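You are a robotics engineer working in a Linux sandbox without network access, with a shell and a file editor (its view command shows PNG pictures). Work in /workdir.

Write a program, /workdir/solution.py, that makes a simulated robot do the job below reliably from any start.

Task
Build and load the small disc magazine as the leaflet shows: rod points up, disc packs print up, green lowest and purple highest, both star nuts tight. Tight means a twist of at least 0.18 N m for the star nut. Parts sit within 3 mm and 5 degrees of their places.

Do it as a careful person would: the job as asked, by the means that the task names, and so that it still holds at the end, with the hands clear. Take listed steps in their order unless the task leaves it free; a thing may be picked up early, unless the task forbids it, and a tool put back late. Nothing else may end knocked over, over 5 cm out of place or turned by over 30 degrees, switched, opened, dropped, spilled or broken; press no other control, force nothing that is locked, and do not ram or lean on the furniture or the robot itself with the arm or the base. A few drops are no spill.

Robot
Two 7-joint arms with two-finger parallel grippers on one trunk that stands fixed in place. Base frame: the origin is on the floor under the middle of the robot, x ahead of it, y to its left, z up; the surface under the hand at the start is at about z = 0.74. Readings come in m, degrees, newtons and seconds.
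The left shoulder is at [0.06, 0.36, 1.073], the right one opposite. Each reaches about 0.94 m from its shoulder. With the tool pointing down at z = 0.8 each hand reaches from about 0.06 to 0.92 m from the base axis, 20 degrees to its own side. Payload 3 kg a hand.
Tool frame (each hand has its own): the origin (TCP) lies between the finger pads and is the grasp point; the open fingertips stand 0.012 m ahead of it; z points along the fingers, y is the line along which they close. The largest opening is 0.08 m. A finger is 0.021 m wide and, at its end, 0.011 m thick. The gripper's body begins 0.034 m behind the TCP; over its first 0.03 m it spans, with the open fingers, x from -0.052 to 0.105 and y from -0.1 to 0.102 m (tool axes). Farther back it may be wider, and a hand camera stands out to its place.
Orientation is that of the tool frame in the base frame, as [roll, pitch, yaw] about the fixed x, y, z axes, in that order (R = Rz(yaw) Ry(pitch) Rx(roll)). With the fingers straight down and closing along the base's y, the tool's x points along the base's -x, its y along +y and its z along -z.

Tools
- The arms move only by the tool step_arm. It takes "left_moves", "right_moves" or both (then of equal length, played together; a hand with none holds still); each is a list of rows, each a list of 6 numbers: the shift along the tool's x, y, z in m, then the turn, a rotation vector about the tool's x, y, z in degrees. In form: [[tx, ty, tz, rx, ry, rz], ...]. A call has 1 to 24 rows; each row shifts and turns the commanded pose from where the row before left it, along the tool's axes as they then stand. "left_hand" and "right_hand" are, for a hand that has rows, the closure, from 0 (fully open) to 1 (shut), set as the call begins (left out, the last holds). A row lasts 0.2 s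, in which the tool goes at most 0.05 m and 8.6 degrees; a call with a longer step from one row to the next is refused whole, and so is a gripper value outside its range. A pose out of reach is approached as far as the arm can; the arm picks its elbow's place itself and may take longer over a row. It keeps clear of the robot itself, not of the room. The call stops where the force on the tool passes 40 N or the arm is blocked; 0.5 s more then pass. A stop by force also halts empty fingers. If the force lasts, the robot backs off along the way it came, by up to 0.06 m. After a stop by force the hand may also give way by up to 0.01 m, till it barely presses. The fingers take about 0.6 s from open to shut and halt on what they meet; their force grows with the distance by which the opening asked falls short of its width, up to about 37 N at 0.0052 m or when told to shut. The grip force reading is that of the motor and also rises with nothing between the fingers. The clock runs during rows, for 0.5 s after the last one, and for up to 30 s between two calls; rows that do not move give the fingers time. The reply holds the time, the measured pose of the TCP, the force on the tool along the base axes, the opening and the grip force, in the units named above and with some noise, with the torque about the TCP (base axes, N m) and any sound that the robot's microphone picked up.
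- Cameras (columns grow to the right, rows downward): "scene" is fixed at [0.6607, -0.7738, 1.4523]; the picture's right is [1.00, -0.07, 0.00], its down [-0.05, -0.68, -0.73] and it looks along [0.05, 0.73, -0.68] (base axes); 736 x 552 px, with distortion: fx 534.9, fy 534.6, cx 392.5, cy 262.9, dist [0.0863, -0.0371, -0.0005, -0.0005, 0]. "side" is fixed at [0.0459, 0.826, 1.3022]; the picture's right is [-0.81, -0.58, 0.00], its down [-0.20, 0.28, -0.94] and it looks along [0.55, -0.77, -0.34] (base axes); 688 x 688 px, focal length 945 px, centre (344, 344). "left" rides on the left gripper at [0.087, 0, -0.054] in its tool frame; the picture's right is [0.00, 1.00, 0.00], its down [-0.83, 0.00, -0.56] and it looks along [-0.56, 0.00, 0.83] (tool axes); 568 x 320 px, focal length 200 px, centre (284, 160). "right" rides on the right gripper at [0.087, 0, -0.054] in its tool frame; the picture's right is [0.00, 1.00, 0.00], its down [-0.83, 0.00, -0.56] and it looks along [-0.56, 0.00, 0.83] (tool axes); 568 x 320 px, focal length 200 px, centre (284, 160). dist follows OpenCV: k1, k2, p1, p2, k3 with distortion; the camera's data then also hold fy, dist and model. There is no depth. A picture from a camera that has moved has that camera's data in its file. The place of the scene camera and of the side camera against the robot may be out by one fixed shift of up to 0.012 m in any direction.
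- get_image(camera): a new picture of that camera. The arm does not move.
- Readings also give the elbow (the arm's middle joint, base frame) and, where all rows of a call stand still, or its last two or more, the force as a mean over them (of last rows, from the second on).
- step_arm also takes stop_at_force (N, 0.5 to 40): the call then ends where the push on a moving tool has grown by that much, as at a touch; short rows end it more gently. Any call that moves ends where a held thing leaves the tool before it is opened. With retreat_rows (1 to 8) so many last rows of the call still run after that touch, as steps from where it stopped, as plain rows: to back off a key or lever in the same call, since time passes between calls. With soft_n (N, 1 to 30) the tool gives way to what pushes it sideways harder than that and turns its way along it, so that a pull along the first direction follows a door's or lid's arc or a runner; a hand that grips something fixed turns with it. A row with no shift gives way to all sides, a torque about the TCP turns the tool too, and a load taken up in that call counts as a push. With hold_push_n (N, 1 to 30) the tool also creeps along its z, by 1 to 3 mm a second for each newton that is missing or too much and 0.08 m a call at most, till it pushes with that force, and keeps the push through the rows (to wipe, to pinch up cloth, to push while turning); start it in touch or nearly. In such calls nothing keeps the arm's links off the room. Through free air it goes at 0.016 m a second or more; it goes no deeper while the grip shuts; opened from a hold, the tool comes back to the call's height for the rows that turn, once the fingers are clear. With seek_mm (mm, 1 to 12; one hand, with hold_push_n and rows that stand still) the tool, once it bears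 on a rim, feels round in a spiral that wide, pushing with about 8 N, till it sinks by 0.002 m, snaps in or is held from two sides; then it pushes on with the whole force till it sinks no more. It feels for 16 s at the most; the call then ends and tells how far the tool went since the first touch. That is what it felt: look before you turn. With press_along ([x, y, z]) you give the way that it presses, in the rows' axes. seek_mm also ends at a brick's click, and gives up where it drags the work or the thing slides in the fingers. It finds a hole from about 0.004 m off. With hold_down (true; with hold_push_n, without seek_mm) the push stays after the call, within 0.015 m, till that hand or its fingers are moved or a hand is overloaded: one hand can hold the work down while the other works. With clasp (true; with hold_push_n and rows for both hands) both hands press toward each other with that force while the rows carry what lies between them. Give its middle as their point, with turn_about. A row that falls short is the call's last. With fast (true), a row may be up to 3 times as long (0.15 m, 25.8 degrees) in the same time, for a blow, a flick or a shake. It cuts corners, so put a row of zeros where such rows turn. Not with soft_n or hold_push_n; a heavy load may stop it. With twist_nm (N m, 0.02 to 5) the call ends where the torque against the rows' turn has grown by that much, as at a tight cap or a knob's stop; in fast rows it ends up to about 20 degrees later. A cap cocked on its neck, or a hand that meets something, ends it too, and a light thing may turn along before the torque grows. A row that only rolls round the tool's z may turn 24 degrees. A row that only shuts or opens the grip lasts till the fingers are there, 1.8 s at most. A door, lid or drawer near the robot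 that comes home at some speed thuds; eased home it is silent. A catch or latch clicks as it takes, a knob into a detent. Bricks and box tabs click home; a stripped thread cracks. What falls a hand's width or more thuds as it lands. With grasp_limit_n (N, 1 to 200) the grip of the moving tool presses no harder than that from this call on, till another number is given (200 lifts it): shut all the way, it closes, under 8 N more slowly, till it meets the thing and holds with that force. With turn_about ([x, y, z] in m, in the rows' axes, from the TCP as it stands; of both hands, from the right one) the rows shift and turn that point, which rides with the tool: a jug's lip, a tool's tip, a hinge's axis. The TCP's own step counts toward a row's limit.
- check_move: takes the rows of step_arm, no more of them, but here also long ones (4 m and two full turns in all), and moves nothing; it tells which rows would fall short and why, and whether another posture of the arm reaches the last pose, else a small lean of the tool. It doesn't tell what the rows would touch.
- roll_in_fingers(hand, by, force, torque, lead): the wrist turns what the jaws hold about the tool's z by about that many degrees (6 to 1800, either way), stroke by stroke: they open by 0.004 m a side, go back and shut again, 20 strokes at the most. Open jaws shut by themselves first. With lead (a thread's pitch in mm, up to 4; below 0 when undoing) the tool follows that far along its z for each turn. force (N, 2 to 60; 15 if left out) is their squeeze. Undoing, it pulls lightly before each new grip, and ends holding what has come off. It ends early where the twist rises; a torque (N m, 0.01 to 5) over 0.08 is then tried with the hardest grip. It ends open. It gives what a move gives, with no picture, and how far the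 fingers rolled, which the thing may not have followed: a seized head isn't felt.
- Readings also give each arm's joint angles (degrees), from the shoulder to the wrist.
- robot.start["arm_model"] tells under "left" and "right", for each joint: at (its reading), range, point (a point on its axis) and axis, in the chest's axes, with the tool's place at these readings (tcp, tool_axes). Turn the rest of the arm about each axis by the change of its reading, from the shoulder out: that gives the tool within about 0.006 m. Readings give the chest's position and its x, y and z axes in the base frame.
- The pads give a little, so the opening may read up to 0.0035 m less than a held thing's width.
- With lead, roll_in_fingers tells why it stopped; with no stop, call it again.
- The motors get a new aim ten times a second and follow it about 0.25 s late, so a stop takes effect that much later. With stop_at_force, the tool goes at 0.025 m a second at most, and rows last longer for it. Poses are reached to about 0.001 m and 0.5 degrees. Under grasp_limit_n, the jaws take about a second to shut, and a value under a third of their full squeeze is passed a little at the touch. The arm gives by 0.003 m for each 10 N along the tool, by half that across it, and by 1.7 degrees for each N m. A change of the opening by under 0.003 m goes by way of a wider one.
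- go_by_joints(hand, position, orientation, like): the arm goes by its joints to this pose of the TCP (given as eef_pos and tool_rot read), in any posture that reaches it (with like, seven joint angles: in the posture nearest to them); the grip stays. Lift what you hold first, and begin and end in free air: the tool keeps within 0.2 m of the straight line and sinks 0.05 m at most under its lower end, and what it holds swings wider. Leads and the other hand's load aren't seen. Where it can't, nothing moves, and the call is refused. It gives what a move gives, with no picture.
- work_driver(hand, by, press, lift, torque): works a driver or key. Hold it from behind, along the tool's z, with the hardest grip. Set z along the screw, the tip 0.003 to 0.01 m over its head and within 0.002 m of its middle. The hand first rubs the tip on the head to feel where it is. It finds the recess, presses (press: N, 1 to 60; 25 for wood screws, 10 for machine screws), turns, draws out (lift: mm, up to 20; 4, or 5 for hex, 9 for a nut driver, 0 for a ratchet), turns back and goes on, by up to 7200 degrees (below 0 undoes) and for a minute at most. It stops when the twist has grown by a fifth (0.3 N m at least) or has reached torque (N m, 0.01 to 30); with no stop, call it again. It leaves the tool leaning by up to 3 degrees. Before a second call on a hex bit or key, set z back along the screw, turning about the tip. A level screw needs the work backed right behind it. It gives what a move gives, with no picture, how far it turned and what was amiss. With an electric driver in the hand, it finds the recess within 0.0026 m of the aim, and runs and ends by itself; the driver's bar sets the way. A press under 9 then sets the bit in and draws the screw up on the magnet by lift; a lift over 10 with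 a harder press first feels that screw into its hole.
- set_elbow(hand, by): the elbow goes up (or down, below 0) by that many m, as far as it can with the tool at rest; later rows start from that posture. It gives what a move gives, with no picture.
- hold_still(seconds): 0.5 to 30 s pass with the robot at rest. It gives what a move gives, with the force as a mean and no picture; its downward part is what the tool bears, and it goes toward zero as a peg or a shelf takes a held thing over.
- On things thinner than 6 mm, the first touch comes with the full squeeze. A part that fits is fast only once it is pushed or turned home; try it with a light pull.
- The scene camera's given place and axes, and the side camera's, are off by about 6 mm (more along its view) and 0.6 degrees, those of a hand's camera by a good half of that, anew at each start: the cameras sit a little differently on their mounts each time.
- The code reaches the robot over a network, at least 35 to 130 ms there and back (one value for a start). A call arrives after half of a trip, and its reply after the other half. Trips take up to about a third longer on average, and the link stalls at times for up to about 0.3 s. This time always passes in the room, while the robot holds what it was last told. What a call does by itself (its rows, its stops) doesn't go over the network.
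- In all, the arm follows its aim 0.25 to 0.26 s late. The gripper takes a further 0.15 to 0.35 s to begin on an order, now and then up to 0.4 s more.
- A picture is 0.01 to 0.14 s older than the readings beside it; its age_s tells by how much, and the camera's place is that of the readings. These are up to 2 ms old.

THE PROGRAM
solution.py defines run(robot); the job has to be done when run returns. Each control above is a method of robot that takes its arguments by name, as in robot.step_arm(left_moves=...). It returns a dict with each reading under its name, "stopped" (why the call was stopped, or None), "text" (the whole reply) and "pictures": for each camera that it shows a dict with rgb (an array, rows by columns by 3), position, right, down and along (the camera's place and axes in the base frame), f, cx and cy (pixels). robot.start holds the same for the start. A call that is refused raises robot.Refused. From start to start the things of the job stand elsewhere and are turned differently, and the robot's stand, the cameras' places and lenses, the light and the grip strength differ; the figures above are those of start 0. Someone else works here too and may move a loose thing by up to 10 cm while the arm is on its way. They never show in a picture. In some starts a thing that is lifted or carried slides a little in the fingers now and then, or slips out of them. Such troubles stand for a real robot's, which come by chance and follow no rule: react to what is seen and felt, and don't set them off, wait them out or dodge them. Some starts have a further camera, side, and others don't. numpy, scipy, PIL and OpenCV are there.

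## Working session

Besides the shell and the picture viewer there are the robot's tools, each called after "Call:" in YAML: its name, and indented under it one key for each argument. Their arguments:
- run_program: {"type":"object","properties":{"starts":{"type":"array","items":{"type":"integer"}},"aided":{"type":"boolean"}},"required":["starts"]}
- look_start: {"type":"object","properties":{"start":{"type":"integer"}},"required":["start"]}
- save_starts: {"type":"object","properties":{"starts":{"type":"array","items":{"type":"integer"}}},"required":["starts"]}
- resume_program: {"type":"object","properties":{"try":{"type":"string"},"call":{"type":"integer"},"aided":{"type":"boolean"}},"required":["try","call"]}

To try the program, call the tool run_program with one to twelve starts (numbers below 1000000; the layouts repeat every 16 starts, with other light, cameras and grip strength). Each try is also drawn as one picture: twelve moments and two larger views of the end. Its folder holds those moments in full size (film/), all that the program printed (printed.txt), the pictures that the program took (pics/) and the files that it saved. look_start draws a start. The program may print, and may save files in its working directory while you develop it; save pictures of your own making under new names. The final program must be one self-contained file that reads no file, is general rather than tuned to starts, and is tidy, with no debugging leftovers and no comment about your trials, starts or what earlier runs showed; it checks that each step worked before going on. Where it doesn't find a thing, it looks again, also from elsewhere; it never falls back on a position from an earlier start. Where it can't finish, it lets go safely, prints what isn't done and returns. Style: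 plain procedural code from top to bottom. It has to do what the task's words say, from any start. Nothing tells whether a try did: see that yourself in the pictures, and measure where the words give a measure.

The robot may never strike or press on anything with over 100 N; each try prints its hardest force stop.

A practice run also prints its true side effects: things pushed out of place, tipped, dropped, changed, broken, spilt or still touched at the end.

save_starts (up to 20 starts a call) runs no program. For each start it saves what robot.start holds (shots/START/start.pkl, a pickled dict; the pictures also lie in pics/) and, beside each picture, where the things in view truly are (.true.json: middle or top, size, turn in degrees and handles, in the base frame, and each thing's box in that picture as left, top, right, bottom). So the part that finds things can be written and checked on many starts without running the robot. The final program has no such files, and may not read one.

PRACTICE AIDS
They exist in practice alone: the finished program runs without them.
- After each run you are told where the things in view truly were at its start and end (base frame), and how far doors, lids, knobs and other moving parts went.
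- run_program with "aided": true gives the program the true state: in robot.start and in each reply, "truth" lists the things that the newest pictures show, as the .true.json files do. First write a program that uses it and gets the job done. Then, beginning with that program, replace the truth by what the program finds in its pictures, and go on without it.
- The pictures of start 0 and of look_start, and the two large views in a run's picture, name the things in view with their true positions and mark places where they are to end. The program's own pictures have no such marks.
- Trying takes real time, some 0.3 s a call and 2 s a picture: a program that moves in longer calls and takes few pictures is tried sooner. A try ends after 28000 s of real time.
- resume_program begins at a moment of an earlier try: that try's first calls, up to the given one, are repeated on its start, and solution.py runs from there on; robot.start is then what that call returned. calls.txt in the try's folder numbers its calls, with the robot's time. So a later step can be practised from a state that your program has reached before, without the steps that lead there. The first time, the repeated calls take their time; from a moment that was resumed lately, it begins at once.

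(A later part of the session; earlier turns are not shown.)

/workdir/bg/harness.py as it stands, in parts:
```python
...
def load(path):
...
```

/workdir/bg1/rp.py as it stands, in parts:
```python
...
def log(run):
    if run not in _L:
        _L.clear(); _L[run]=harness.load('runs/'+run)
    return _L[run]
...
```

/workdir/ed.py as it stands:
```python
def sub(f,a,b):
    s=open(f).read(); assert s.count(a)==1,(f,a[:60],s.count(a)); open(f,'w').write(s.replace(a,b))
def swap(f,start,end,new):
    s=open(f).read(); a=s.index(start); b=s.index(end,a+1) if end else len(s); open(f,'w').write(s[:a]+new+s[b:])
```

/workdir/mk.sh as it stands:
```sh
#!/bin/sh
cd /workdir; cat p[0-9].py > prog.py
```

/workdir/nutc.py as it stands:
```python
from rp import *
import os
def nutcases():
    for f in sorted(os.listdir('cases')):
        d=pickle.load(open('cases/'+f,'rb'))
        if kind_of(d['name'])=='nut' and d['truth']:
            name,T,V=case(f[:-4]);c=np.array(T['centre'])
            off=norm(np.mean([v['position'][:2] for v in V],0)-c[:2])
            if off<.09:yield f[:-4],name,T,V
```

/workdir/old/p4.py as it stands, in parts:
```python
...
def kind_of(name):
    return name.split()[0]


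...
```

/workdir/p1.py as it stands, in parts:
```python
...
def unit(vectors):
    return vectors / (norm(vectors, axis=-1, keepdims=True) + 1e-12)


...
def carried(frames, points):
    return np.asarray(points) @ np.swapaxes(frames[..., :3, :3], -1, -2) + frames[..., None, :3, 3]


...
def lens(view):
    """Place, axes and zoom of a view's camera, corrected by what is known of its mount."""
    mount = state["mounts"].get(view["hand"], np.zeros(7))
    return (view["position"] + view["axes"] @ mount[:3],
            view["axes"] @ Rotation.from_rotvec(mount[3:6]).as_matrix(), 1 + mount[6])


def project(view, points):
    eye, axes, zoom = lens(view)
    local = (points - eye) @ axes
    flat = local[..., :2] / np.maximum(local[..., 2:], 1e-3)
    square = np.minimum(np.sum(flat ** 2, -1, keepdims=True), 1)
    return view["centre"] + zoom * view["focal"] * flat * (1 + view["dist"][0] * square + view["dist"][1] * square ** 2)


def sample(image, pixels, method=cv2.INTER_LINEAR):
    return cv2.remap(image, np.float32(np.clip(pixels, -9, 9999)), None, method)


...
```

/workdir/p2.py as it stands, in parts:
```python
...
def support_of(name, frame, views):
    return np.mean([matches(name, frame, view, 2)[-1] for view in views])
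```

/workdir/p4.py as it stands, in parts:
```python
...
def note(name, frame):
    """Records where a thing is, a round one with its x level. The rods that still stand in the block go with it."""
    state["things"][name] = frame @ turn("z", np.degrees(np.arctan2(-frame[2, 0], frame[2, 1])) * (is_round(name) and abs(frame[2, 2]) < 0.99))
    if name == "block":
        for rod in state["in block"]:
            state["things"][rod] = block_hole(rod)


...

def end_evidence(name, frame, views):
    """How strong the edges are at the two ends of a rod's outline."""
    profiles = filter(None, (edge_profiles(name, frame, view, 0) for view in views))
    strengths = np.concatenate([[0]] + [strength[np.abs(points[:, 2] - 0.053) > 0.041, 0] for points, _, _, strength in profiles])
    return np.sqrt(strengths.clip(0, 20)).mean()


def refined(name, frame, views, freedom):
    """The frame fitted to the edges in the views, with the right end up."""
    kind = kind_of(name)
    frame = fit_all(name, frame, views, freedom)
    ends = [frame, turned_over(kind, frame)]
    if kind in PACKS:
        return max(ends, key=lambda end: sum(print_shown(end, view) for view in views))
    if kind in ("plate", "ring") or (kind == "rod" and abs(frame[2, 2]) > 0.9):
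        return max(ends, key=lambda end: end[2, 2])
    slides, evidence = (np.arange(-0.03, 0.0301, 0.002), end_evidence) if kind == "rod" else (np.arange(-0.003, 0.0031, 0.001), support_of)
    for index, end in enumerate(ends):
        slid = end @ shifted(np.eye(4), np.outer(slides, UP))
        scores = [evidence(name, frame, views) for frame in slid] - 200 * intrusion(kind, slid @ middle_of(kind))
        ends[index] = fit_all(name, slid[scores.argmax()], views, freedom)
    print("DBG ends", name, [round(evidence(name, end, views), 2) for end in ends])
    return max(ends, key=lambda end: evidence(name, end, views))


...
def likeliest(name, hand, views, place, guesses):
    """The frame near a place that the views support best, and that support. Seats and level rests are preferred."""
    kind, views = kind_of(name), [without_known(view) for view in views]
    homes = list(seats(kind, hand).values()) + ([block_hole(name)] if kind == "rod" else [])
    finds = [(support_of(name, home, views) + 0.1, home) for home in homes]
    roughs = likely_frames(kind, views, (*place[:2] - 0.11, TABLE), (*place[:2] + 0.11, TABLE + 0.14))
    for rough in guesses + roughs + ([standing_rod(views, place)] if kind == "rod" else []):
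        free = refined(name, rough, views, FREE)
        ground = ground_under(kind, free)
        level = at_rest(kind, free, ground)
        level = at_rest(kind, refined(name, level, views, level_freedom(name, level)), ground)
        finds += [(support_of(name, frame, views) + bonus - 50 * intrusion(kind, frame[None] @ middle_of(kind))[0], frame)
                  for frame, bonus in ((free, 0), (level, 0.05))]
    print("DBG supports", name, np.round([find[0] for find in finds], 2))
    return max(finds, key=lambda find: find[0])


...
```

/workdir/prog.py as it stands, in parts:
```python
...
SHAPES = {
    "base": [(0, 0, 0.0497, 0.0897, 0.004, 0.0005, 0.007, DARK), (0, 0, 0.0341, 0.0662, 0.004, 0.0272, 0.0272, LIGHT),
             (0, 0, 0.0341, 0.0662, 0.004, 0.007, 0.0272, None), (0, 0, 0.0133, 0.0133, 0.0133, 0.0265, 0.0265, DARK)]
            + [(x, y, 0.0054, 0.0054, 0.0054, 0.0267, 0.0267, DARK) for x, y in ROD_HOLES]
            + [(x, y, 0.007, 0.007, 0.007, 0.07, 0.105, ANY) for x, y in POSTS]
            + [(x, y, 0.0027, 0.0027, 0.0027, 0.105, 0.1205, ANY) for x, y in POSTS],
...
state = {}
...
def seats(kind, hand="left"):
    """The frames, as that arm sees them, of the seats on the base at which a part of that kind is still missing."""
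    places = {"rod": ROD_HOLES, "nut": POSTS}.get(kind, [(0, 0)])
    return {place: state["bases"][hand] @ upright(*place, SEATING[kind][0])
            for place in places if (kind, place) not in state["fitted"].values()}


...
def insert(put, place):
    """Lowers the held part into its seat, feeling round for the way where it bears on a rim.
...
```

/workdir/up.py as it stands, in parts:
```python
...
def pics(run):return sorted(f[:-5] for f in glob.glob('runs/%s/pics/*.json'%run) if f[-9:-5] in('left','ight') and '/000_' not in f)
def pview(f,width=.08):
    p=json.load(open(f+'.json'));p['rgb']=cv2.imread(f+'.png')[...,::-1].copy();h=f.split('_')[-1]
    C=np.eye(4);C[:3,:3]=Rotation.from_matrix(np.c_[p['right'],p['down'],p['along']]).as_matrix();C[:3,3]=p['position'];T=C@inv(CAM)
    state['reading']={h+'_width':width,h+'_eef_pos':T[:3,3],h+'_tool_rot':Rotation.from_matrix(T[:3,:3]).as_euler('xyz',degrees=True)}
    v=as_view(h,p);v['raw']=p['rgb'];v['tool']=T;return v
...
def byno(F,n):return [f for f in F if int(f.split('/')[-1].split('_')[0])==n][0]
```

```bash
cd /workdir; cat > /tmp/e.py <<'EOF'
import sys; sys.path.insert(0,'/workdir')
from ed import *
sub('p4.py','''def end_evidence(name, frame, views):''','''def boss_shown(frame, view):
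    """Above zero if the end of a nut that a view shows is as the frame has it: even on top, broken by the boss below."""
    toward = unit(lens(view)[0] - frame[:3, 3]) @ frame[:3, 2]
    angle, radius = np.mgrid[0:2 * np.pi:0.2, 0.006:0.0116:0.0009]
    face = np.dstack([radius * np.cos(angle), radius * np.sin(angle), np.full_like(angle, SHAPES["nut"][0][5 + (toward > 0)])])
    shades = np.log(sample(view["rgb"], project(view, carried(frame, face))).mean(-1) + 8)
    return toward * (abs(toward) > 0.5) * (0.15 - np.mean(np.abs(shades - np.median(shades)) > 0.1))


def agreement(name, frame, views):
    """The share of a part's outline that lies on edges in the views. A nut's outline hardly tells its ends apart; its face does."""
    face = np.mean([boss_shown(frame, view) for view in views]) if kind_of(name) == "nut" else 0
    return support_of(name, frame, views) + min(face, 0.1)


def end_evidence(name, frame, views):''')
sub('p4.py','(np.arange(-0.003, 0.0031, 0.001), support_of)','(np.arange(-0.003, 0.0031, 0.001), agreement)')
sub('p4.py','finds = [(support_of(name, home, views) + 0.1, home) for home in homes]','finds = [(agreement(name, home, views) + 0.1, home) for home in homes]')
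sub('p4.py','finds += [(support_of(name, frame, views) + bonus','finds += [(agreement(name, frame, views) + bonus')
EOF
python /tmp/e.py; ./mk.sh; cat > x.py <<'EOF'
from nutc import *
import sys
tilt=lambda F:round(float(np.degrees(np.arccos(np.clip(F[2,2],-1,1)))))
R=pickle.load(open('/tmp/roughs.pkl','rb'));prog.print=lambda *a:None
for tag,name,T,V in nutcases():
    prog.likely_frames=lambda *a:R[tag]
    s,F=likeliest(name,V[0]['hand'],V,np.array(T['centre']),[])
    print(tag,T['tilt'],'->',tilt(F),round(s,2),(1000*(carried(F,[(0,0,.009)])[0]-T['centre'])).round(1),flush=True)
EOF
cat > y.py <<'EOF'
from up import *
tilt=lambda F:round(float(np.degrees(np.arccos(np.clip(F[2,2],-1,1)))))
F=pics('033_start187');state.update(pickle.load(open('/tmp/s187.pkl','rb')));state['robot']=types.SimpleNamespace(start=pickle.load(open('shots/0/start.pkl','rb')))
for nos,place in (((530,532,534,536,538,540),(.8,.045,.75)),((555,557,559,561,563,565),(.83,.09,.75)),((674,677,679,681,683,685),(.73,-.032,.86))):
    if place[2]>.8:note('ring',seats('ring')[0,0]);state['fitted']['ring']='ring',(0,0)
    V=[pview(byno(F,n)) for n in nos]
    s,Fr=likeliest('nut 1',V[0]['hand'],V,np.array(place),[]);print(round(s,2),tilt(Fr),carried(Fr,[(0,0,.009)])[0])
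EOF
python x.py > v/o1.txt & python y.py | grep -v "DBG ends"; wait; cat v/o1.txt
```

```text
DBG supports nut 1 [-0.08 -0.12  0.84  0.88  0.57  0.87  0.85  0.87  0.59  0.9 ]
0.9 180 [0.8212 0.0333 0.7482]
DBG supports nut 1 [ 0.15 -0.17  0.88  0.88  0.85  0.86  0.36  0.59  0.78  0.87]
0.88 175 [0.8548 0.0786 0.7483]
DBG supports nut 1 [ 0.42 -0.04  0.47  0.48  0.52  0.57  0.48  0.3   0.53  0.48]
0.57 90 [ 0.7258 -0.0374  0.8676]
020_49_207 0 -> 0 1.09 [0.2 0.2 0. ]
020_50_058 0 -> 0 1.14 [0.1 0.3 0. ]
020_50_143 49 -> 52 1.05 [ 0.3 -0.6  0.1]
020_56_203 0 -> 0 1.1 [ 0.4 -0.   0. ]
020_62_127 0 -> 0 1.07 [-0.9  0.5  0. ]
020_62_139 0 -> 0 1.09 [-0.9  0.7  0. ]
034_163_079 160 -> 160 0.92 [-0.7 -1.3 -0.5]
034_163_122 0 -> 0 1.05 [ 0.2 -0.6  0. ]
034_163_134 0 -> 0 1.09 [ 0.2 -0.7  0. ]
034_163_166 90 -> 90 0.88 [-0.5 -1.4 -1.5]
034_163_245 90 -> 93 0.76 [-0.2 -1.2  1. ]
034_163_323 90 -> 90 0.83 [ 0.  -1.5 -1.5]
034_165_068 49 -> 49 0.86 [ 0.4  0.7 -0. ]
034_165_080 49 -> 49 0.96 [0.4 0.7 0.2]
034_165_153 180 -> 180 0.91 [-0.1  1.4 -0.8]
034_165_250 180 -> 180 0.94 [ 0.9  1.4 -0.8]
034_165_325 49 -> 49 1.03 [ 0.4  0.6 -0.3]
034_166_075 180 -> 180 0.85 [ 0.5  0.2 -0.8]
034_166_142 90 -> 90 0.58 [-0.8 -1.2 -1.5]
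034_166_212 90 -> 90 0.92 [ 1.2 -1.3 -1.5]
034_166_283 49 -> 50 1.02 [-0.1 -0.6 -0.4]
034_166_338 180 -> 180 0.97 [-0.2 -0.3 -0.8]
034_166_350 180 -> 180 0.91 [ 0.  -0.3 -0.8]
```

```bash
cd /workdir; ls; cat final.sh mk.sh; wc -l p?.py prog.py; cat modes.json | head -50
```

```text
__pycache__
ba0.py
bg
bg1
bgrun.sh
c1.py
c2.py
c3.py
c4.py
c5.py
c6.py
c7.py
cases
cases.py
data.py
dev.py
dev_solution.py
devlib.py
ed.py
exp1.py
exp2.py
exp3.py
exp4.py
exp5.py
exp6.py
exp7.py
exp8.py
final.py
final.sh
geo.py
h1.py
h2.py
h3.py
handviz.py
harness.py
lost.py
mk.sh
mkheld.py
mkrods.py
modes.json
motion.py
moved.py
nutc.py
old
ortho.py
p1.py
p2.py
p3.py
p4.py
p5.py
p6.py
pics
pp.py
prog.py
prog_v1.py
rods
rp.py
runs
safe_v1.py
safe_v2.py
safe_v3.py
sheet.py
shots
showlog.py
shw.py
sl.py
slides.py
slides2.py
solution.py
start0
t.py
t1.py
t10.py
t11.py
t12.py
t13.py
t14.py
t15.py
t16.py
t17.py
t18.py
t19.py
t2.py
t20.py
t3.py
t4.py
t5.py
t6.py
t7.py
t8.py
t9.py
tab.py
touches.py
up.py
v
viz.py
x.py
y.py
#!/bin/sh
cd /workdir; ./mk.sh; grep -v 'print("DBG' prog.py > final.py; python -m py_compile final.py && cp final.py solution.py; wc -l solution.py; grep -c DBG solution.py
#!/bin/sh
cd /workdir; cat p[0-9].py > prog.py
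   340 p1.py
   194 p2.py
   285 p3.py
   367 p4.py
   324 p5.py
   305 p6.py
     7 pp.py
  1815 prog.py
  3637 total
{"default": {}, "140": {"exp": "exp5", "chance": 1, "kinds": ["rod"], "tilt": 0}, "141": {"exp": "exp5", "chance": 1, "kinds": ["rod"], "tilt": 0}, "142": {"exp": "exp5", "chance": 1, "kinds": ["rod"], "tilt": 0}, "143": {"exp": "exp5", "chance": 1, "kinds": ["rod"], "tilt": 0}, "144": {"exp": "exp5", "chance": 1, "kinds": ["rod"], "tilt": 0}, "145": {"exp": "exp5", "chance": 1, "kinds": ["rod"], "tilt": 0}, "146": {"chance": 0.35, "kinds": ["cylinder", "plate", "green", "red", "purple", "ring", "nut"]}, "147": {"chance": 0.35, "kinds": ["cylinder", "plate", "green", "red", "purple", "ring", "nut"]}, "148": {"chance": 0.35, "kinds": ["cylinder", "plate", "green", "red", "purple", "ring", "nut"]}, "149": {"chance": 0.35, "kinds": ["cylinder", "plate", "green", "red", "purple", "ring", "nut"]}, "150": {"chance": 0.35, "kinds": ["cylinder", "plate", "green", "red", "purple", "ring", "nut"]}, "151": {"chance": 0.35, "kinds": ["cylinder", "plate", "green", "red", "purple", "ring", "nut"]}, "152": {"exp": "exp5", "chance": 1, "kinds": ["rod"], "tilt": 0}, "153": {"exp": "exp5", "chance": 1, "kinds": ["rod"], "tilt": 0}, "154": {"exp": "exp5", "chance": 1, "kinds": ["rod"], "tilt": 0}, "155": {"exp": "exp6"}, "156": {"chance": 1, "wild": 0.7, "kinds": ["cylinder"]}, "157": {"exp": "exp6"}, "160": {"exp": "exp6"}, "161": {"exp": "exp6"}, "162": {"exp": "exp6"}, "163": {"exp": "exp8", "seed": 163, "fix": 1, "names": ["nut 1", "nut 2", "nut 1", "nut 2"]}, "164": {"exp": "exp8", "seed": 164, "fix": 1, "names": ["nut 1", "nut 2", "nut 1", "nut 2"]}, "165": {"exp": "exp8", "seed": 165, "fix": 1, "names": ["nut 1", "nut 2", "nut 1", "nut 2"]}, "166": {"exp": "exp8", "seed":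 166, "fix": 1, "names": ["nut 1", "nut 2", "nut 1", "nut 2"]}, "167": {"exp": "exp8", "seed": 167, "names": ["plate", "ring", "plate", "ring"]}, "168": {"exp": "exp8", "seed": 168, "names": ["plate", "ring", "plate", "ring"]}}
```

```bash
cd /workdir; cat p1.py p2.py
```

```text
"""Builds and loads the small disc magazine: lift cylinder, lift plate, four guide rods,
the green, red and purple disc packs, the ring plate and two star nuts."""
import functools
import itertools

import cv2
import numpy as np
from numpy.linalg import inv, norm
from scipy.ndimage import map_coordinates
from scipy.spatial.transform import Rotation

# ---------------------------------------------------------------- the robot

HANDS = {"left": 1, "right": -1}
OTHER = {"left": "right", "right": "left"}
UPPER_ARM, LOWER_ARM, ARM, WRIST_OFFSET, HAND_LENGTH = 0.327, 0.393, 0.716, 0.088, 0.207
MID_WRIST = -45
OPEN = 0.08
STILL = [0.0] * 6
UP = np.array([0, 0, 1.0])
DOWN = np.diag([-1.0, 1, -1, 1])

# ---------------------------------------------------------------- the parts

TABLE = 0.74
ROD_HOLES = [(x, y) for x in (0.018, -0.018) for y in (0.0255, -0.0255)]
POSTS = [(0, -0.052), (0, 0.052)]
ROD_TAPER = (0.096, 0.106), (1, 0.4)
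BLOCK_HOLES = {"rod 1": -0.069, "rod 2": -0.023, "rod 3": 0.023, "rod 4": 0.069}
PACKS = ("green", "red", "purple")
LOOSE = ("block", "ring", *PACKS, "plate", "cylinder", "nut 1", "nut 2")
STEPS = ("cylinder", "plate", "rod", "rod", "rod", "rod", *PACKS, "ring", "nut", "nut")

# How the colour changes across an outline, from outside to inside; ANY takes every change.
LIGHT, DARK, ANY = (0.4, 0.4, 0.4), (-0.4, -0.4, -0.4), (0, 0, 0)
PALE, BLUE, YELLOW, GREEN, RED, PURPLE = (-0.3, 0, 1), (-1, 0, 1), (1, 0, -1), (-1, 1, 0), (1, -1, 0), (0, -1, 1)

# Each part is a list of upright prisms: x, y, half length, half width, corner radius, foot, top, edge colour.
# A prism without height is an outline on a face that looks up, or on the underside; one without a colour is not looked for.
SHAPES = {
    "base": [(0, 0, 0.0497, 0.0897, 0.004, 0.0005, 0.007, DARK), (0, 0, 0.0341, 0.0662, 0.004, 0.0272, 0.0272, LIGHT),
             (0, 0, 0.0341, 0.0662, 0.004, 0.007, 0.0272, None), (0, 0, 0.0133, 0.0133, 0.0133, 0.0265, 0.0265, DARK)]
            + [(x, y, 0.0054, 0.0054, 0.0054, 0.0267, 0.0267, DARK) for x, y in ROD_HOLES]
            + [(x, y, 0.007, 0.007, 0.007, 0.07, 0.105, ANY) for x, y in POSTS]
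            + [(x, y, 0.0027, 0.0027, 0.0027, 0.105, 0.1205, ANY) for x, y in POSTS],
    "block": [(0, 0, 0.095, 0.03, 0.004, 0.0274, 0.0274, PALE), (0, 0, 0.095, 0.03, 0.004, 0, 0.0274, None)],
    "rod": [(0, 0, 0.005, 0.005, 0.005, 0, 0.106, ANY)],
    "cylinder": [(0, 0, 0.0125, 0.0125, 0.0125, 0.001, 0.034, BLUE), (0, 0, 0.0089, 0.0089, 0.0089, 0.0355, 0.0355, YELLOW),
                 (0, 0, 0.004, 0.004, 0.004, 0.037, 0.049, None)],
    "plate": [(0, 0, 0.0245, 0.0245, 0.0245, 0.0128, 0.0128, PALE), (0, 0, 0.0048, 0.0048, 0.0048, 0.0134, 0.0134, DARK),
              (0, 0, 0.0245, 0.0245, 0.0245, 0, 0.0134, None)],
    "green": [(0, 0, 0.0246, 0.0246, 0.0246, 0.0006, 0.0143, GREEN)],
    "red": [(0, 0, 0.0246, 0.0246, 0.0246, 0.0006, 0.0143, RED)],
    "purple": [(0, 0, 0.0246, 0.0246, 0.0246, 0.0006, 0.0143, PURPLE)],
    "ring": [(0, 0, 0.0286, 0.0656, 0.008, 0, 0.0091, DARK)],
    "nut": [(0, 0, 0.0135, 0.0135, 0.0135, 0.0065, 0.0172, RED), (0, 0, 0.0032, 0.0032, 0.0032, 0.0172, 0.0172, DARK),
            (0, 0, 0.0095, 0.0095, 0.0095, 0, 0.0065, None), (0, 0, 0.0032, 0.0032, 0.0032, 0, 0, DARK)],
}

# Colours as log(red / green) and log(blue / green), taken against the wood of the table.
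HUES = {"wood": (0, 0), "grey": (-0.15, 0.29), "blue": (-0.32, 0.78), "green": (-0.68, -0.04),
        "red": (0.75, 0.24), "purple": (0.16, 0.83), "orange": (0.48, -0.34)}

state = {}


class Mishap(Exception):
    """A step went wrong and is to be begun again."""


class Stuck(Exception):
    """The job cannot be finished."""


def call(name, **arguments):
    reply = getattr(state["robot"], name)(**arguments)
    if "left_eef_pos" in reply:
        state["reading"] = reply
    return reply


def reading(hand, name):
    return state["reading"][hand + "_" + name]


def kind_of(name):
    return name.split()[0]


# ---------------------------------------------------------------- geometry
# Frames are 4 x 4 matrices, or stacks of them. A part's origin is the middle of its underside.

def unit(vectors):
    return vectors / (norm(vectors, axis=-1, keepdims=True) + 1e-12)


def rotated(vectors):
    """Frames at the origin, turned by rotation vectors in degrees."""
    vectors = np.array(vectors, float)
    frames = np.tile(np.eye(4), vectors.shape[:-1] + (1, 1))
    frames[..., :3, :3] = Rotation.from_rotvec(vectors.reshape(-1, 3), degrees=True).as_matrix().reshape(vectors.shape + (3,))
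    return frames


def turn(axis, degrees):
    return rotated(np.multiply.outer(degrees, np.eye(3)["xyz".index(axis)]))


def shifted(frames, by):
    offsets = np.zeros(np.shape(by)[:-1] + (4, 4))
    offsets[..., :3, 3] = by
    return frames + offsets


def upright(x, y, z=0.0, yaw=0.0):
    return shifted(turn("z", yaw), (x, y, z))


def at_height(frame, z):
    return shifted(frame, (z - frame[2, 3]) * UP)


def heading(frames):
    return np.degrees(np.arctan2(frames[..., 1, 0], frames[..., 0, 0]))


def is_upright(frame):
    return frame[2, 2] > 0.9999


def carried(frames, points):
    return np.asarray(points) @ np.swapaxes(frames[..., :3, :3], -1, -2) + frames[..., None, :3, 3]


def outside(x, y, half_x, half_y, radius):
    """Signed distance from the outline of a rounded rectangle."""
    x, y = np.abs(x) - half_x + radius, np.abs(y) - half_y + radius
    return np.hypot(np.maximum(x, 0), np.maximum(y, 0)) + np.minimum(np.maximum(x, y), 0) - radius


@functools.cache
def rim(half_x, half_y, radius):
    """Points and outward normals along a rounded rectangle."""
    angles = np.linspace(0, 2 * np.pi, int(18 + 1000 * radius), endpoint=False)
    normals = np.c_[np.cos(angles), np.sin(angles)]
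    if radius == half_x == half_y:
        return normals * radius, normals
    points, normals = [], []
    for side in (-1, 1):
        points += [(side * half_x, y) for y in np.linspace(-1, 1, int(600 * half_y)) * (half_y - radius)]
        normals += [(side, 0)] * (len(points) - len(normals))
        points += [(x, side * half_y) for x in np.linspace(-1, 1, int(600 * half_x)) * (half_x - radius)]
        normals += [(0, side)] * (len(points) - len(normals))
    return np.array(points), np.array(normals, float)


@functools.cache
def skin(kind):
    """Points on the sides of a loose part."""
    points = []
    for _, _, half_x, half_y, radius, foot, top, _ in SHAPES[kind]:
        around = rim(half_x, half_y, radius)[0]
        if top > foot:
            points += [(*point, z) for index, z in enumerate(np.linspace(foot, top, int((top - foot) / 0.007) + 2))
                       for point in around[index % 4::4]]
    return np.array(points)


def tool_of(hand):
    angles = Rotation.from_euler("xyz", reading(hand, "tool_rot"), degrees=True)
    return shifted(rotated(angles.as_rotvec(degrees=True)), reading(hand, "eef_pos"))


def shoulder(hand):
    return np.add(state["robot"].start["chest position"], state["robot"].start["arm_model"][hand]["point"][0])


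def bearing(hand, places):
    away = np.asarray(places)[..., :2] - shoulder(hand)[:2]
    return np.degrees(np.arctan2(away[..., 1], away[..., 0]))


def as_poses(hand, tools, last_joint=MID_WRIST):
    """Tool frames as x, y, z, lean about x and y, and yaw on the turn that puts the last joint nearest to that angle."""
    axis = tools[..., :3, 2]
    lean = unit(np.cross(axis, UP)) * np.degrees(np.arccos(np.clip(-axis[..., 2:], -1, 1)))
    middle = bearing(hand, tools[..., :3, 3]) + HANDS[hand] * last_joint
    yaw = middle + (heading(rotated(-lean) @ tools @ DOWN) - middle + 180) % 360 - 180
    return np.concatenate([tools[..., :3, 3], lean[..., :2], yaw[..., None]], -1)


def as_tools(poses):
    poses = np.asarray(poses, float)
    return shifted(rotated(poses[..., 3:] * (1, 1, 0)) @ turn("z", poses[..., 5]) @ DOWN, poses[..., :3])


def wrist(hand, tools):
    axis = tools[..., :3, 2]
    flange = tools[..., :3, 3] - HAND_LENGTH * axis
    return flange - WRIST_OFFSET * unit(np.cross(axis, np.cross(flange - shoulder(hand), axis)))


def spare_reach(hand, tools):
    return ARM - norm(wrist(hand, tools) - shoulder(hand), axis=-1)


def wrist_bend(hand, tools):
    """The sine of the angle by which the tool points below the forearm, when the elbow is up."""
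    away = wrist(hand, tools) - shoulder(hand)
    span = norm(away, axis=-1, keepdims=True)
    dip = np.arccos(np.minimum((LOWER_ARM ** 2 + span ** 2 - UPPER_ARM ** 2) / (2 * LOWER_ARM * span), 1)) + np.radians(12)
    over = np.cos(dip) * unit(np.cross(np.cross(away, UP), away)) + np.sin(dip) * away / span
    return -np.sum(over * tools[..., :3, 2], -1)


def within_reach(hand, tools, spare):
    """The tool frames, drawn in toward the shoulder where the arm is too short for them."""
    inward = unit((shoulder(hand) - tools[..., :3, 3]) * (1, 1, 0))
    for _ in range(3):
        tools = shifted(tools, inward * np.maximum(spare - spare_reach(hand, tools), 0)[..., None])
    return tools


# ---------------------------------------------------------------- pictures

def finger_corners(width):
    return [np.array([(x, side * (width / 2 + out), z) for x in (-0.0105, 0.0105)
                      for out, z in ((0, 0.012), (0.011, 0.012), (0, -0.034), (0.026, -0.034))]) for side in (-1, 1)]


def lens(view):
    """Place, axes and zoom of a view's camera, corrected by what is known of its mount."""
    mount = state["mounts"].get(view["hand"], np.zeros(7))
    return (view["position"] + view["axes"] @ mount[:3],
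            view["axes"] @ Rotation.from_rotvec(mount[3:6]).as_matrix(), 1 + mount[6])


def project(view, points):
    eye, axes, zoom = lens(view)
    local = (points - eye) @ axes
    flat = local[..., :2] / np.maximum(local[..., 2:], 1e-3)
    square = np.minimum(np.sum(flat ** 2, -1, keepdims=True), 1)
    return view["centre"] + zoom * view["focal"] * flat * (1 + view["dist"][0] * square + view["dist"][1] * square ** 2)


def sample(image, pixels, method=cv2.INTER_LINEAR):
    return cv2.remap(image, np.float32(np.clip(pixels, -9, 9999)), None, method)


def paint(mask, view, points, margin):
    """Clears the part of a picture's mask that the hull of the points covers, with a margin in pixels."""
    hull = cv2.convexHull(np.int32(np.clip(project(view, points), -9999, 9999) + 0.5))
    cv2.fillPoly(mask, [hull], 0)
    cv2.polylines(mask, [hull], True, 0, 2 * margin)


def as_view(hand, picture):
    rgb = np.float32(picture["rgb"])
    logs = np.log(rgb + 8)
    hue = (logs[..., [0, 2]] - logs[..., 1:2]).reshape(-1, 2)
    warm = (np.abs(hue[:, 0] - 0.18) < 0.17) & (np.abs(hue[:, 1] + 0.36) < 0.2)
    view = {"hand": hand, "maps": {}, "rgb": cv2.GaussianBlur(rgb, (0, 0), 0.7), "position": np.array(picture["position"]),
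            "axes": Rotation.from_matrix(np.c_[picture["right"], picture["down"], picture["along"]]).as_matrix(),
            "focal": np.array([picture["f"], picture.get("fy", picture["f"])]), "dist": picture.get("dist", (0, 0)),
            "centre": np.array([picture["cx"], picture["cy"]]) - 0.5, "clear": np.zeros(rgb.shape[:2], np.float32),
            "wood": np.median(logs.reshape(-1, 3)[warm] if warm.any() else logs.reshape(-1, 3), axis=0)}
    view["clear"][2:-20, 2:-2] = 1
    for corners in finger_corners(reading(hand, "width")):
        paint(view["clear"], view, carried(tool_of(hand), corners), 3 if hand in state["mounts"] else 15)
    return view


def look(hand):
    return as_view(hand, call("get_image", camera=hand)["pictures"][hand])


def colour_masks(view, rgb):
    """One mask for each colour, from pixels of that view."""
    logs = np.log(rgb + 8) - view["wood"]
    hue = logs[..., [0, 2]] - logs[..., 1:2]
    nearest = np.argmin([np.sum((hue - colour) ** 2, -1) for colour in HUES.values()], axis=0)
    black = (logs.mean(-1) < -0.75) & (nearest < 2)
    return dict({name: ~black & (nearest == index) for index, name in enumerate(HUES)}, black=black)


# ---------------------------------------------------------------- finding upright parts roughly, by colour and size

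CELL = 0.003
MAP_X, MAP_Y = np.meshgrid(np.arange(0.42, 1.12, CELL), np.arange(-0.78, 0.78, CELL), indexing="ij")

# For each part: its colour, the height at which that is mapped, the turns to try and the least score.
SEARCH = {"base": ("black", 0.007, range(-90, 90, 6), 0.45), "block": ("grey", 0.02, range(0, 180, 6), 0.5),
          "ring": ("black", 0.007, range(0, 180, 6), 0.5), "plate": ("grey", 0.011, [0], 0.55),
          "cylinder": ("blue", 0.02, [0], 0.2), "nut": ("orange", 0.013, [0], 0.35),
          **{colour: (colour, 0.011, [0], 0.35) for colour in PACKS}}


def colour_maps(view, height):
    """The view as seen from straight above at that height over the table, as one mask for each colour."""
    pixels = project(view, np.dstack([MAP_X, MAP_Y, np.full_like(MAP_X, TABLE + height)]))
    clear = sample(view["clear"], pixels) > 0.5
    return {name: np.float32(clear & mask) for name, mask in colour_masks(view, sample(view["rgb"], pixels)).items()}


def stencils(kind, yaw):
    """Weights that score a part's colour against its surroundings, and the band around the part."""
    size = SHAPES[kind][0][2:5]
    cells = int((np.hypot(*size[:2]) + 0.016) / CELL)
    across, along = np.mgrid[-cells:cells + 1, -cells:cells + 1] * CELL
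    x, y = np.moveaxis(np.dstack([across, along]) @ turn("z", yaw)[:2, :2], -1, 0)
    edge = outside(x, y, *size)
    body, band = edge < -0.001, (edge > 0.004) & (edge < 0.016)
    core = {"base": outside(x, y, 0.0343, 0.0663, 0), "ring": np.hypot(x, y) - 0.021}.get(kind)
    if core is None:
        weights = body / body.sum() - band / band.sum()
    else:
        body, hole = body & (core > 0.002), core < -0.005
        weights = body / body.sum() - 0.6 * band / band.sum() - 0.6 * hole / hole.sum()
    return np.float32(weights), np.float32(band / band.sum())


def candidates(kind, view):
    """The likeliest places of a part on the table in one view, as (score, frame)."""
    colour, height, yaws, least = SEARCH[kind]
    if height not in view["maps"]:
        view["maps"][height] = colour_maps(view, height)
    maps = view["maps"][height]
    scores = np.array([cv2.filter2D(maps[colour], -1, stencils(kind, yaw)[0], borderType=cv2.BORDER_CONSTANT) for yaw in yaws])
    best, found = scores.max(0), []
    for _ in range(8):
        cell = np.unravel_index(best.argmax(), best.shape)
        if best[cell] < least:
            break
        yaw = yaws[scores[:, cell[0], cell[1]].argmax()]
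        band = stencils(kind, yaw)[1]
        wood = np.sum(band * cv2.getRectSubPix(maps["wood"], band.shape, (float(cell[1]), float(cell[0]))))
        if wood > 0.2:
            found.append((best[cell] + 0.2 * wood, upright(MAP_X[cell], MAP_Y[cell], TABLE, yaw)))
        best[np.hypot(MAP_X - MAP_X[cell], MAP_Y - MAP_Y[cell]) < 1.7 * max(SHAPES[kind][0][2:4])] = 0
    return found


# ---------------------------------------------------------------- the room that known things take up

def obstacles(without=()):
    """Rows of x, y, cosine and sine of the turn, half length, half width, corner radius and top for all known things."""
    rows = []
    for name, frame in state["things"].items():
        if name not in without and is_upright(frame):
            rows += [[*carried(frame, [(x, y, 0)])[0, :2], *frame[:2, 0], *np.add(size, 0.0004), frame[2, 3] + top + 0.0007]
                     for x, y, *size, _, top, _ in SHAPES[kind_of(name)]]
        elif name not in without:
            rows += [[x, y, 1, 0, 0.004, 0.004, 0.004, z + 0.003] for x, y, z in carried(frame, skin(kind_of(name)))]
    return np.array(rows)


def offsets(points, prisms):
    """How far each point (columns) is beside each prism (rows), and how far above its top."""
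    x, y, cos, sin, half_x, half_y, radius, top = prisms.T[:, :, None]
    x, y = points[:, 0] - x, points[:, 1] - y
    return outside(cos * x + sin * y, cos * y - sin * x, half_x, half_y, radius), points[:, 2] - top


def distances(points, prisms):
    side, above = offsets(points, prisms)
    return np.where((side > 0) & (above > 0), np.hypot(side, above), np.maximum(side, above))


def stands_on_table(frame):
    return is_upright(frame) and frame[2, 3] < TABLE + 0.001


# ---------------------------------------------------------------- fitting a part's outline to pictures

FREE = np.diag([0.005] * 3 + [0.1] * 3)


def outline(prisms, eye):
    """Rows of point, outward normal, tangent and edge colour for a part seen from eye, in the part's frame."""
    rows = []
    for x, y, half_x, half_y, radius, foot, top, colour in prisms:
        points, normals = rim(half_x, half_y, radius)
        points = points + (x, y)
        facing = np.sum(normals * (eye[:2] - points), axis=1) > 0
        for height, side, seen in ((foot, -1, eye[2] < foot), (top, 1, eye[2] > top)):
            rows += [[*point, height, *normal * seen, side * (not seen), -normal[1], normal[0], 0, *colour]
                     for point, normal in zip(points[facing != seen], normals[facing != seen]) if foot < top or (eye[2] > top) == (top > 0)]
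        sight = eye[:2] - (x, y)
        if half_x == radius and top - foot > 0.011 and np.hypot(*sight) > 2 * radius:
            for side in (-1, 1):
                angle = np.arctan2(sight[1], sight[0]) + side * np.arccos(radius / np.hypot(*sight))
                rows += [[x + radius * np.cos(angle), y + radius * np.sin(angle), height, np.cos(angle), np.sin(angle), 0, 0, 0, 1, *colour]
                         for height in np.arange(foot + 0.002, top - 0.001, 0.003)]
    return np.array(rows).reshape(-1, 12)


def seen_outline(name, frame, view):
    """The rows of a part's outline that a view shows. Off the bare table its edges may have any colour, and may be hidden."""
    eye, prisms = lens(view)[0], SHAPES[kind_of(name)]
    local_eye = carried(inv(frame), [eye])[0]
    if stands_on_table(frame):
        rows = outline([prism for prism in prisms if prism[-1]], local_eye)
    else:
        rows = outline([(*prism[:-1], ANY) for prism in prisms], local_eye)
        ahead = rows[:, :3] + np.multiply.outer((0.002, 0.005, 0.01, 0.02, 0.035), unit(local_eye - rows[:, :3]))
        ahead = ahead.reshape(-1, 3)
        hidden = distances(carried(frame, ahead), obstacles([name])).min(0) < -0.001
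        for _, _, half_x, half_y, radius, foot, top, _ in prisms:
            hidden |= (outside(*ahead.T[:2], half_x, half_y, radius) < -0.001) & (ahead[:, 2] > foot) & (ahead[:, 2] < top)
        rows = rows[~hidden.reshape(5, -1).any(0)]
    if kind_of(name) == "rod":
        rows[:, :2] *= np.interp(rows[:, 2:3], *ROD_TAPER)
    return rows[sample(view["clear"], project(view, carried(frame, rows[None, :, :3])))[0] > 0.5] if len(rows) else rows


def edge_profiles(name, frame, view, span):
    """Outline points, their pixels, the ways across the outline, and the edge strength up to span pixels from it.
    The gleam along the middle of a rod does not count as an edge."""
    rows = seen_outline(name, frame, view)
    if len(rows) < 8:
        return None
    pixels = project(view, carried(frame, rows[:, :3]))
    outward, along = (project(view, carried(frame, rows[:, :3] + 1e-4 * rows[:, k:k + 3])) - pixels for k in (3, 6))
    across = unit(along[:, ::-1] * (-1, 1))
    across *= np.sign(np.sum(across * outward, axis=1, keepdims=True))
    steps = np.arange(-4 * span - 2, 4 * span + 3) / 4
    colours = sample(view["rgb"], pixels[:, None] + across[:, None] * steps[:, None], cv2.INTER_CUBIC)
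    colours *= 100 / np.exp(view["wood"].mean())
    inner, outer = colours[:, :-4], colours[:, 4:]
    if kind_of(name) == "rod":
        inner = inner * np.minimum(np.maximum(outer.mean(-1), 60) / (inner.mean(-1) + 1e-6), 1)[..., None]
    change = inner - outer
    any_change = 1.4 * norm(change - 0.88 * change.mean(-1, keepdims=True), axis=-1)
    strength = np.where(rows[:, 9:].any(1)[:, None], np.sum(change * rows[:, None, 9:], -1), any_change)
    return rows[:, :3], pixels, across, strength


def matches(name, frame, view, span):
    """The edges found near the outline: view, part points, pixels, ways across and the share of points that lie on one."""
    profiles = edge_profiles(name, frame, view, span)
    if profiles is None:
        return view, np.zeros((0, 3)), np.zeros((0, 2)), np.zeros((0, 2)), 0.0
    points, pixels, across, strength = profiles
    peak = np.clip(strength.argmax(1), 1, strength.shape[1] - 2)
    before, top, after = (strength[np.arange(len(peak)), peak + k] for k in (-1, 0, 1))
    offset = (peak + 0.5 * (before - after) / np.minimum(before - 2 * top + after, -1e-6)) / 4 - span
    good = (top > 2.5) & (top >= before) & (top >= after)
    return view, points[good], (pixels + across * offset[:, None])[good], across[good], np.mean(good & (np.abs(offset) < 1.2))


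def level_evidence(name, frame, view):
    """How strong the edges are at those parts of the outline that tell a part's height."""
    profiles = edge_profiles(name, frame, view, 1)
    if profiles is None:
        return 0.0
    points, _, across, strength = profiles
    weights = np.sum(unit(project(view, carried(shifted(frame, -0.001 * UP), points)) - profiles[1]) * across, 1) ** 2
    return weights @ np.sqrt(np.clip(strength.max(1), 0, 20)) / max(weights.sum(), 1)


def slopes(view, points, across, pivot):
    """How far edge points move across the outline, in pixels, for each shift and turn about the pivot."""
    pixels = project(view, points)
    shift = np.stack([np.sum((project(view, points + 1e-5 * axis) - pixels) * across, 1) / 1e-5 for axis in np.eye(3)], axis=1)
    return np.c_[shift, np.cross(points - pivot, shift)]


def displaced(frames, twists):
    """Frames shifted, and turned about their origins, by twists in metres and radians."""
    moved = rotated(np.degrees(twists[..., 3:])) @ shifted(frames, -frames[..., :3, 3])
    return shifted(moved, frames[..., :3, 3] + twists[..., :3])


def adjust(frame, sights, freedom, hands=()):
    """Moves the frame along the twists in freedom, and the camera mounts of the given hands, onto the matched edges."""
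    spread = np.array([0.005] * 3 + [0.008] * 3 + [0.003])
    for _ in range(5):
        design, misses = [], []
        for view, points, found, across, _ in sights:
            points = carried(frame, points)
            pixels = project(view, points)
            eye, axes, _ = lens(view)
            seen = slopes(view, points, across, eye)
            mount = np.c_[-seen[:, :3] @ axes, -seen[:, 3:] @ axes, np.sum((pixels - view["centre"]) * across, 1)] * spread
            design.append(np.hstack([slopes(view, points, across, frame[:3, 3]) @ freedom.T]
                                    + [mount * (view["hand"] == hand) for hand in hands]))
            misses.append(np.sum((found - pixels) * across, 1))
        design, misses = np.vstack(design), np.concatenate(misses)
        if not len(misses):
            break
        weighted = design.T / (0.25 + misses ** 2 * min(1, 0.25 / np.median(misses ** 2 + 1e-6)))
        so_far = np.concatenate([np.zeros(len(freedom))] + [state["mounts"][hand] / spread for hand in hands])
        step = np.linalg.solve(weighted @ design + np.eye(len(so_far)), weighted @ misses - so_far)
        frame = displaced(frame, step[:len(freedom)] @ freedom)
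        for hand, change in zip(hands, step[len(freedom):].reshape(-1, 7)):
            state["mounts"][hand] += change * spread
    return frame


def is_round(name):
    return kind_of(name) not in ("base", "block", "ring")


def level_freedom(name, frame):
    """The ways in which a part can move without changing its height or tilt, as twists of a likely size."""
    return np.diag([0.01, 0.01, 0, 0, 0, 0.0 if is_round(name) and is_upright(frame) else 0.1])[[0, 1, 5]]


def fit(name, frame, view, search=0.6):
    """The frame near the given one at which the part's outline lies on edges, and the share of it that does."""
    span, freedom = 14, level_freedom(name, frame)
    profiles = edge_profiles(name, frame, view, span)
    if profiles is None:
        return frame, 0.0
    points, _, across, strength = profiles
    strength = np.sqrt(np.clip(cv2.blur(np.float32(strength), (5, 1)), 0, 30))
    strength[:, [0, -1]] = 0
    steps = np.linspace(-search, search, 25)
    trials = np.stack(np.meshgrid(steps, steps, steps[::3] * freedom[2].any()), -1).reshape(-1, 3) @ freedom
    moves = np.clip(trials @ slopes(view, carried(frame, points), across, frame[:3, 3]).T, -span, span)
    frame = displaced(frame, trials[strength[np.arange(len(points)), np.int32(4 * (moves + span) + 0.5)].sum(1).argmax()])
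    frame = fit_all(name, frame, [view], freedom)
    return frame, support_of(name, frame, [view])


def fit_all(name, frame, views, freedom):
    """The frame moved, along the twists in freedom, onto the edges close by in all the views."""
    for span in (3, 2, 2):
        frame = adjust(frame, [matches(name, frame, view, span) for view in views], freedom)
    return frame


def support_of(name, frame, views):
    return np.mean([matches(name, frame, view, 2)[-1] for view in views])
```

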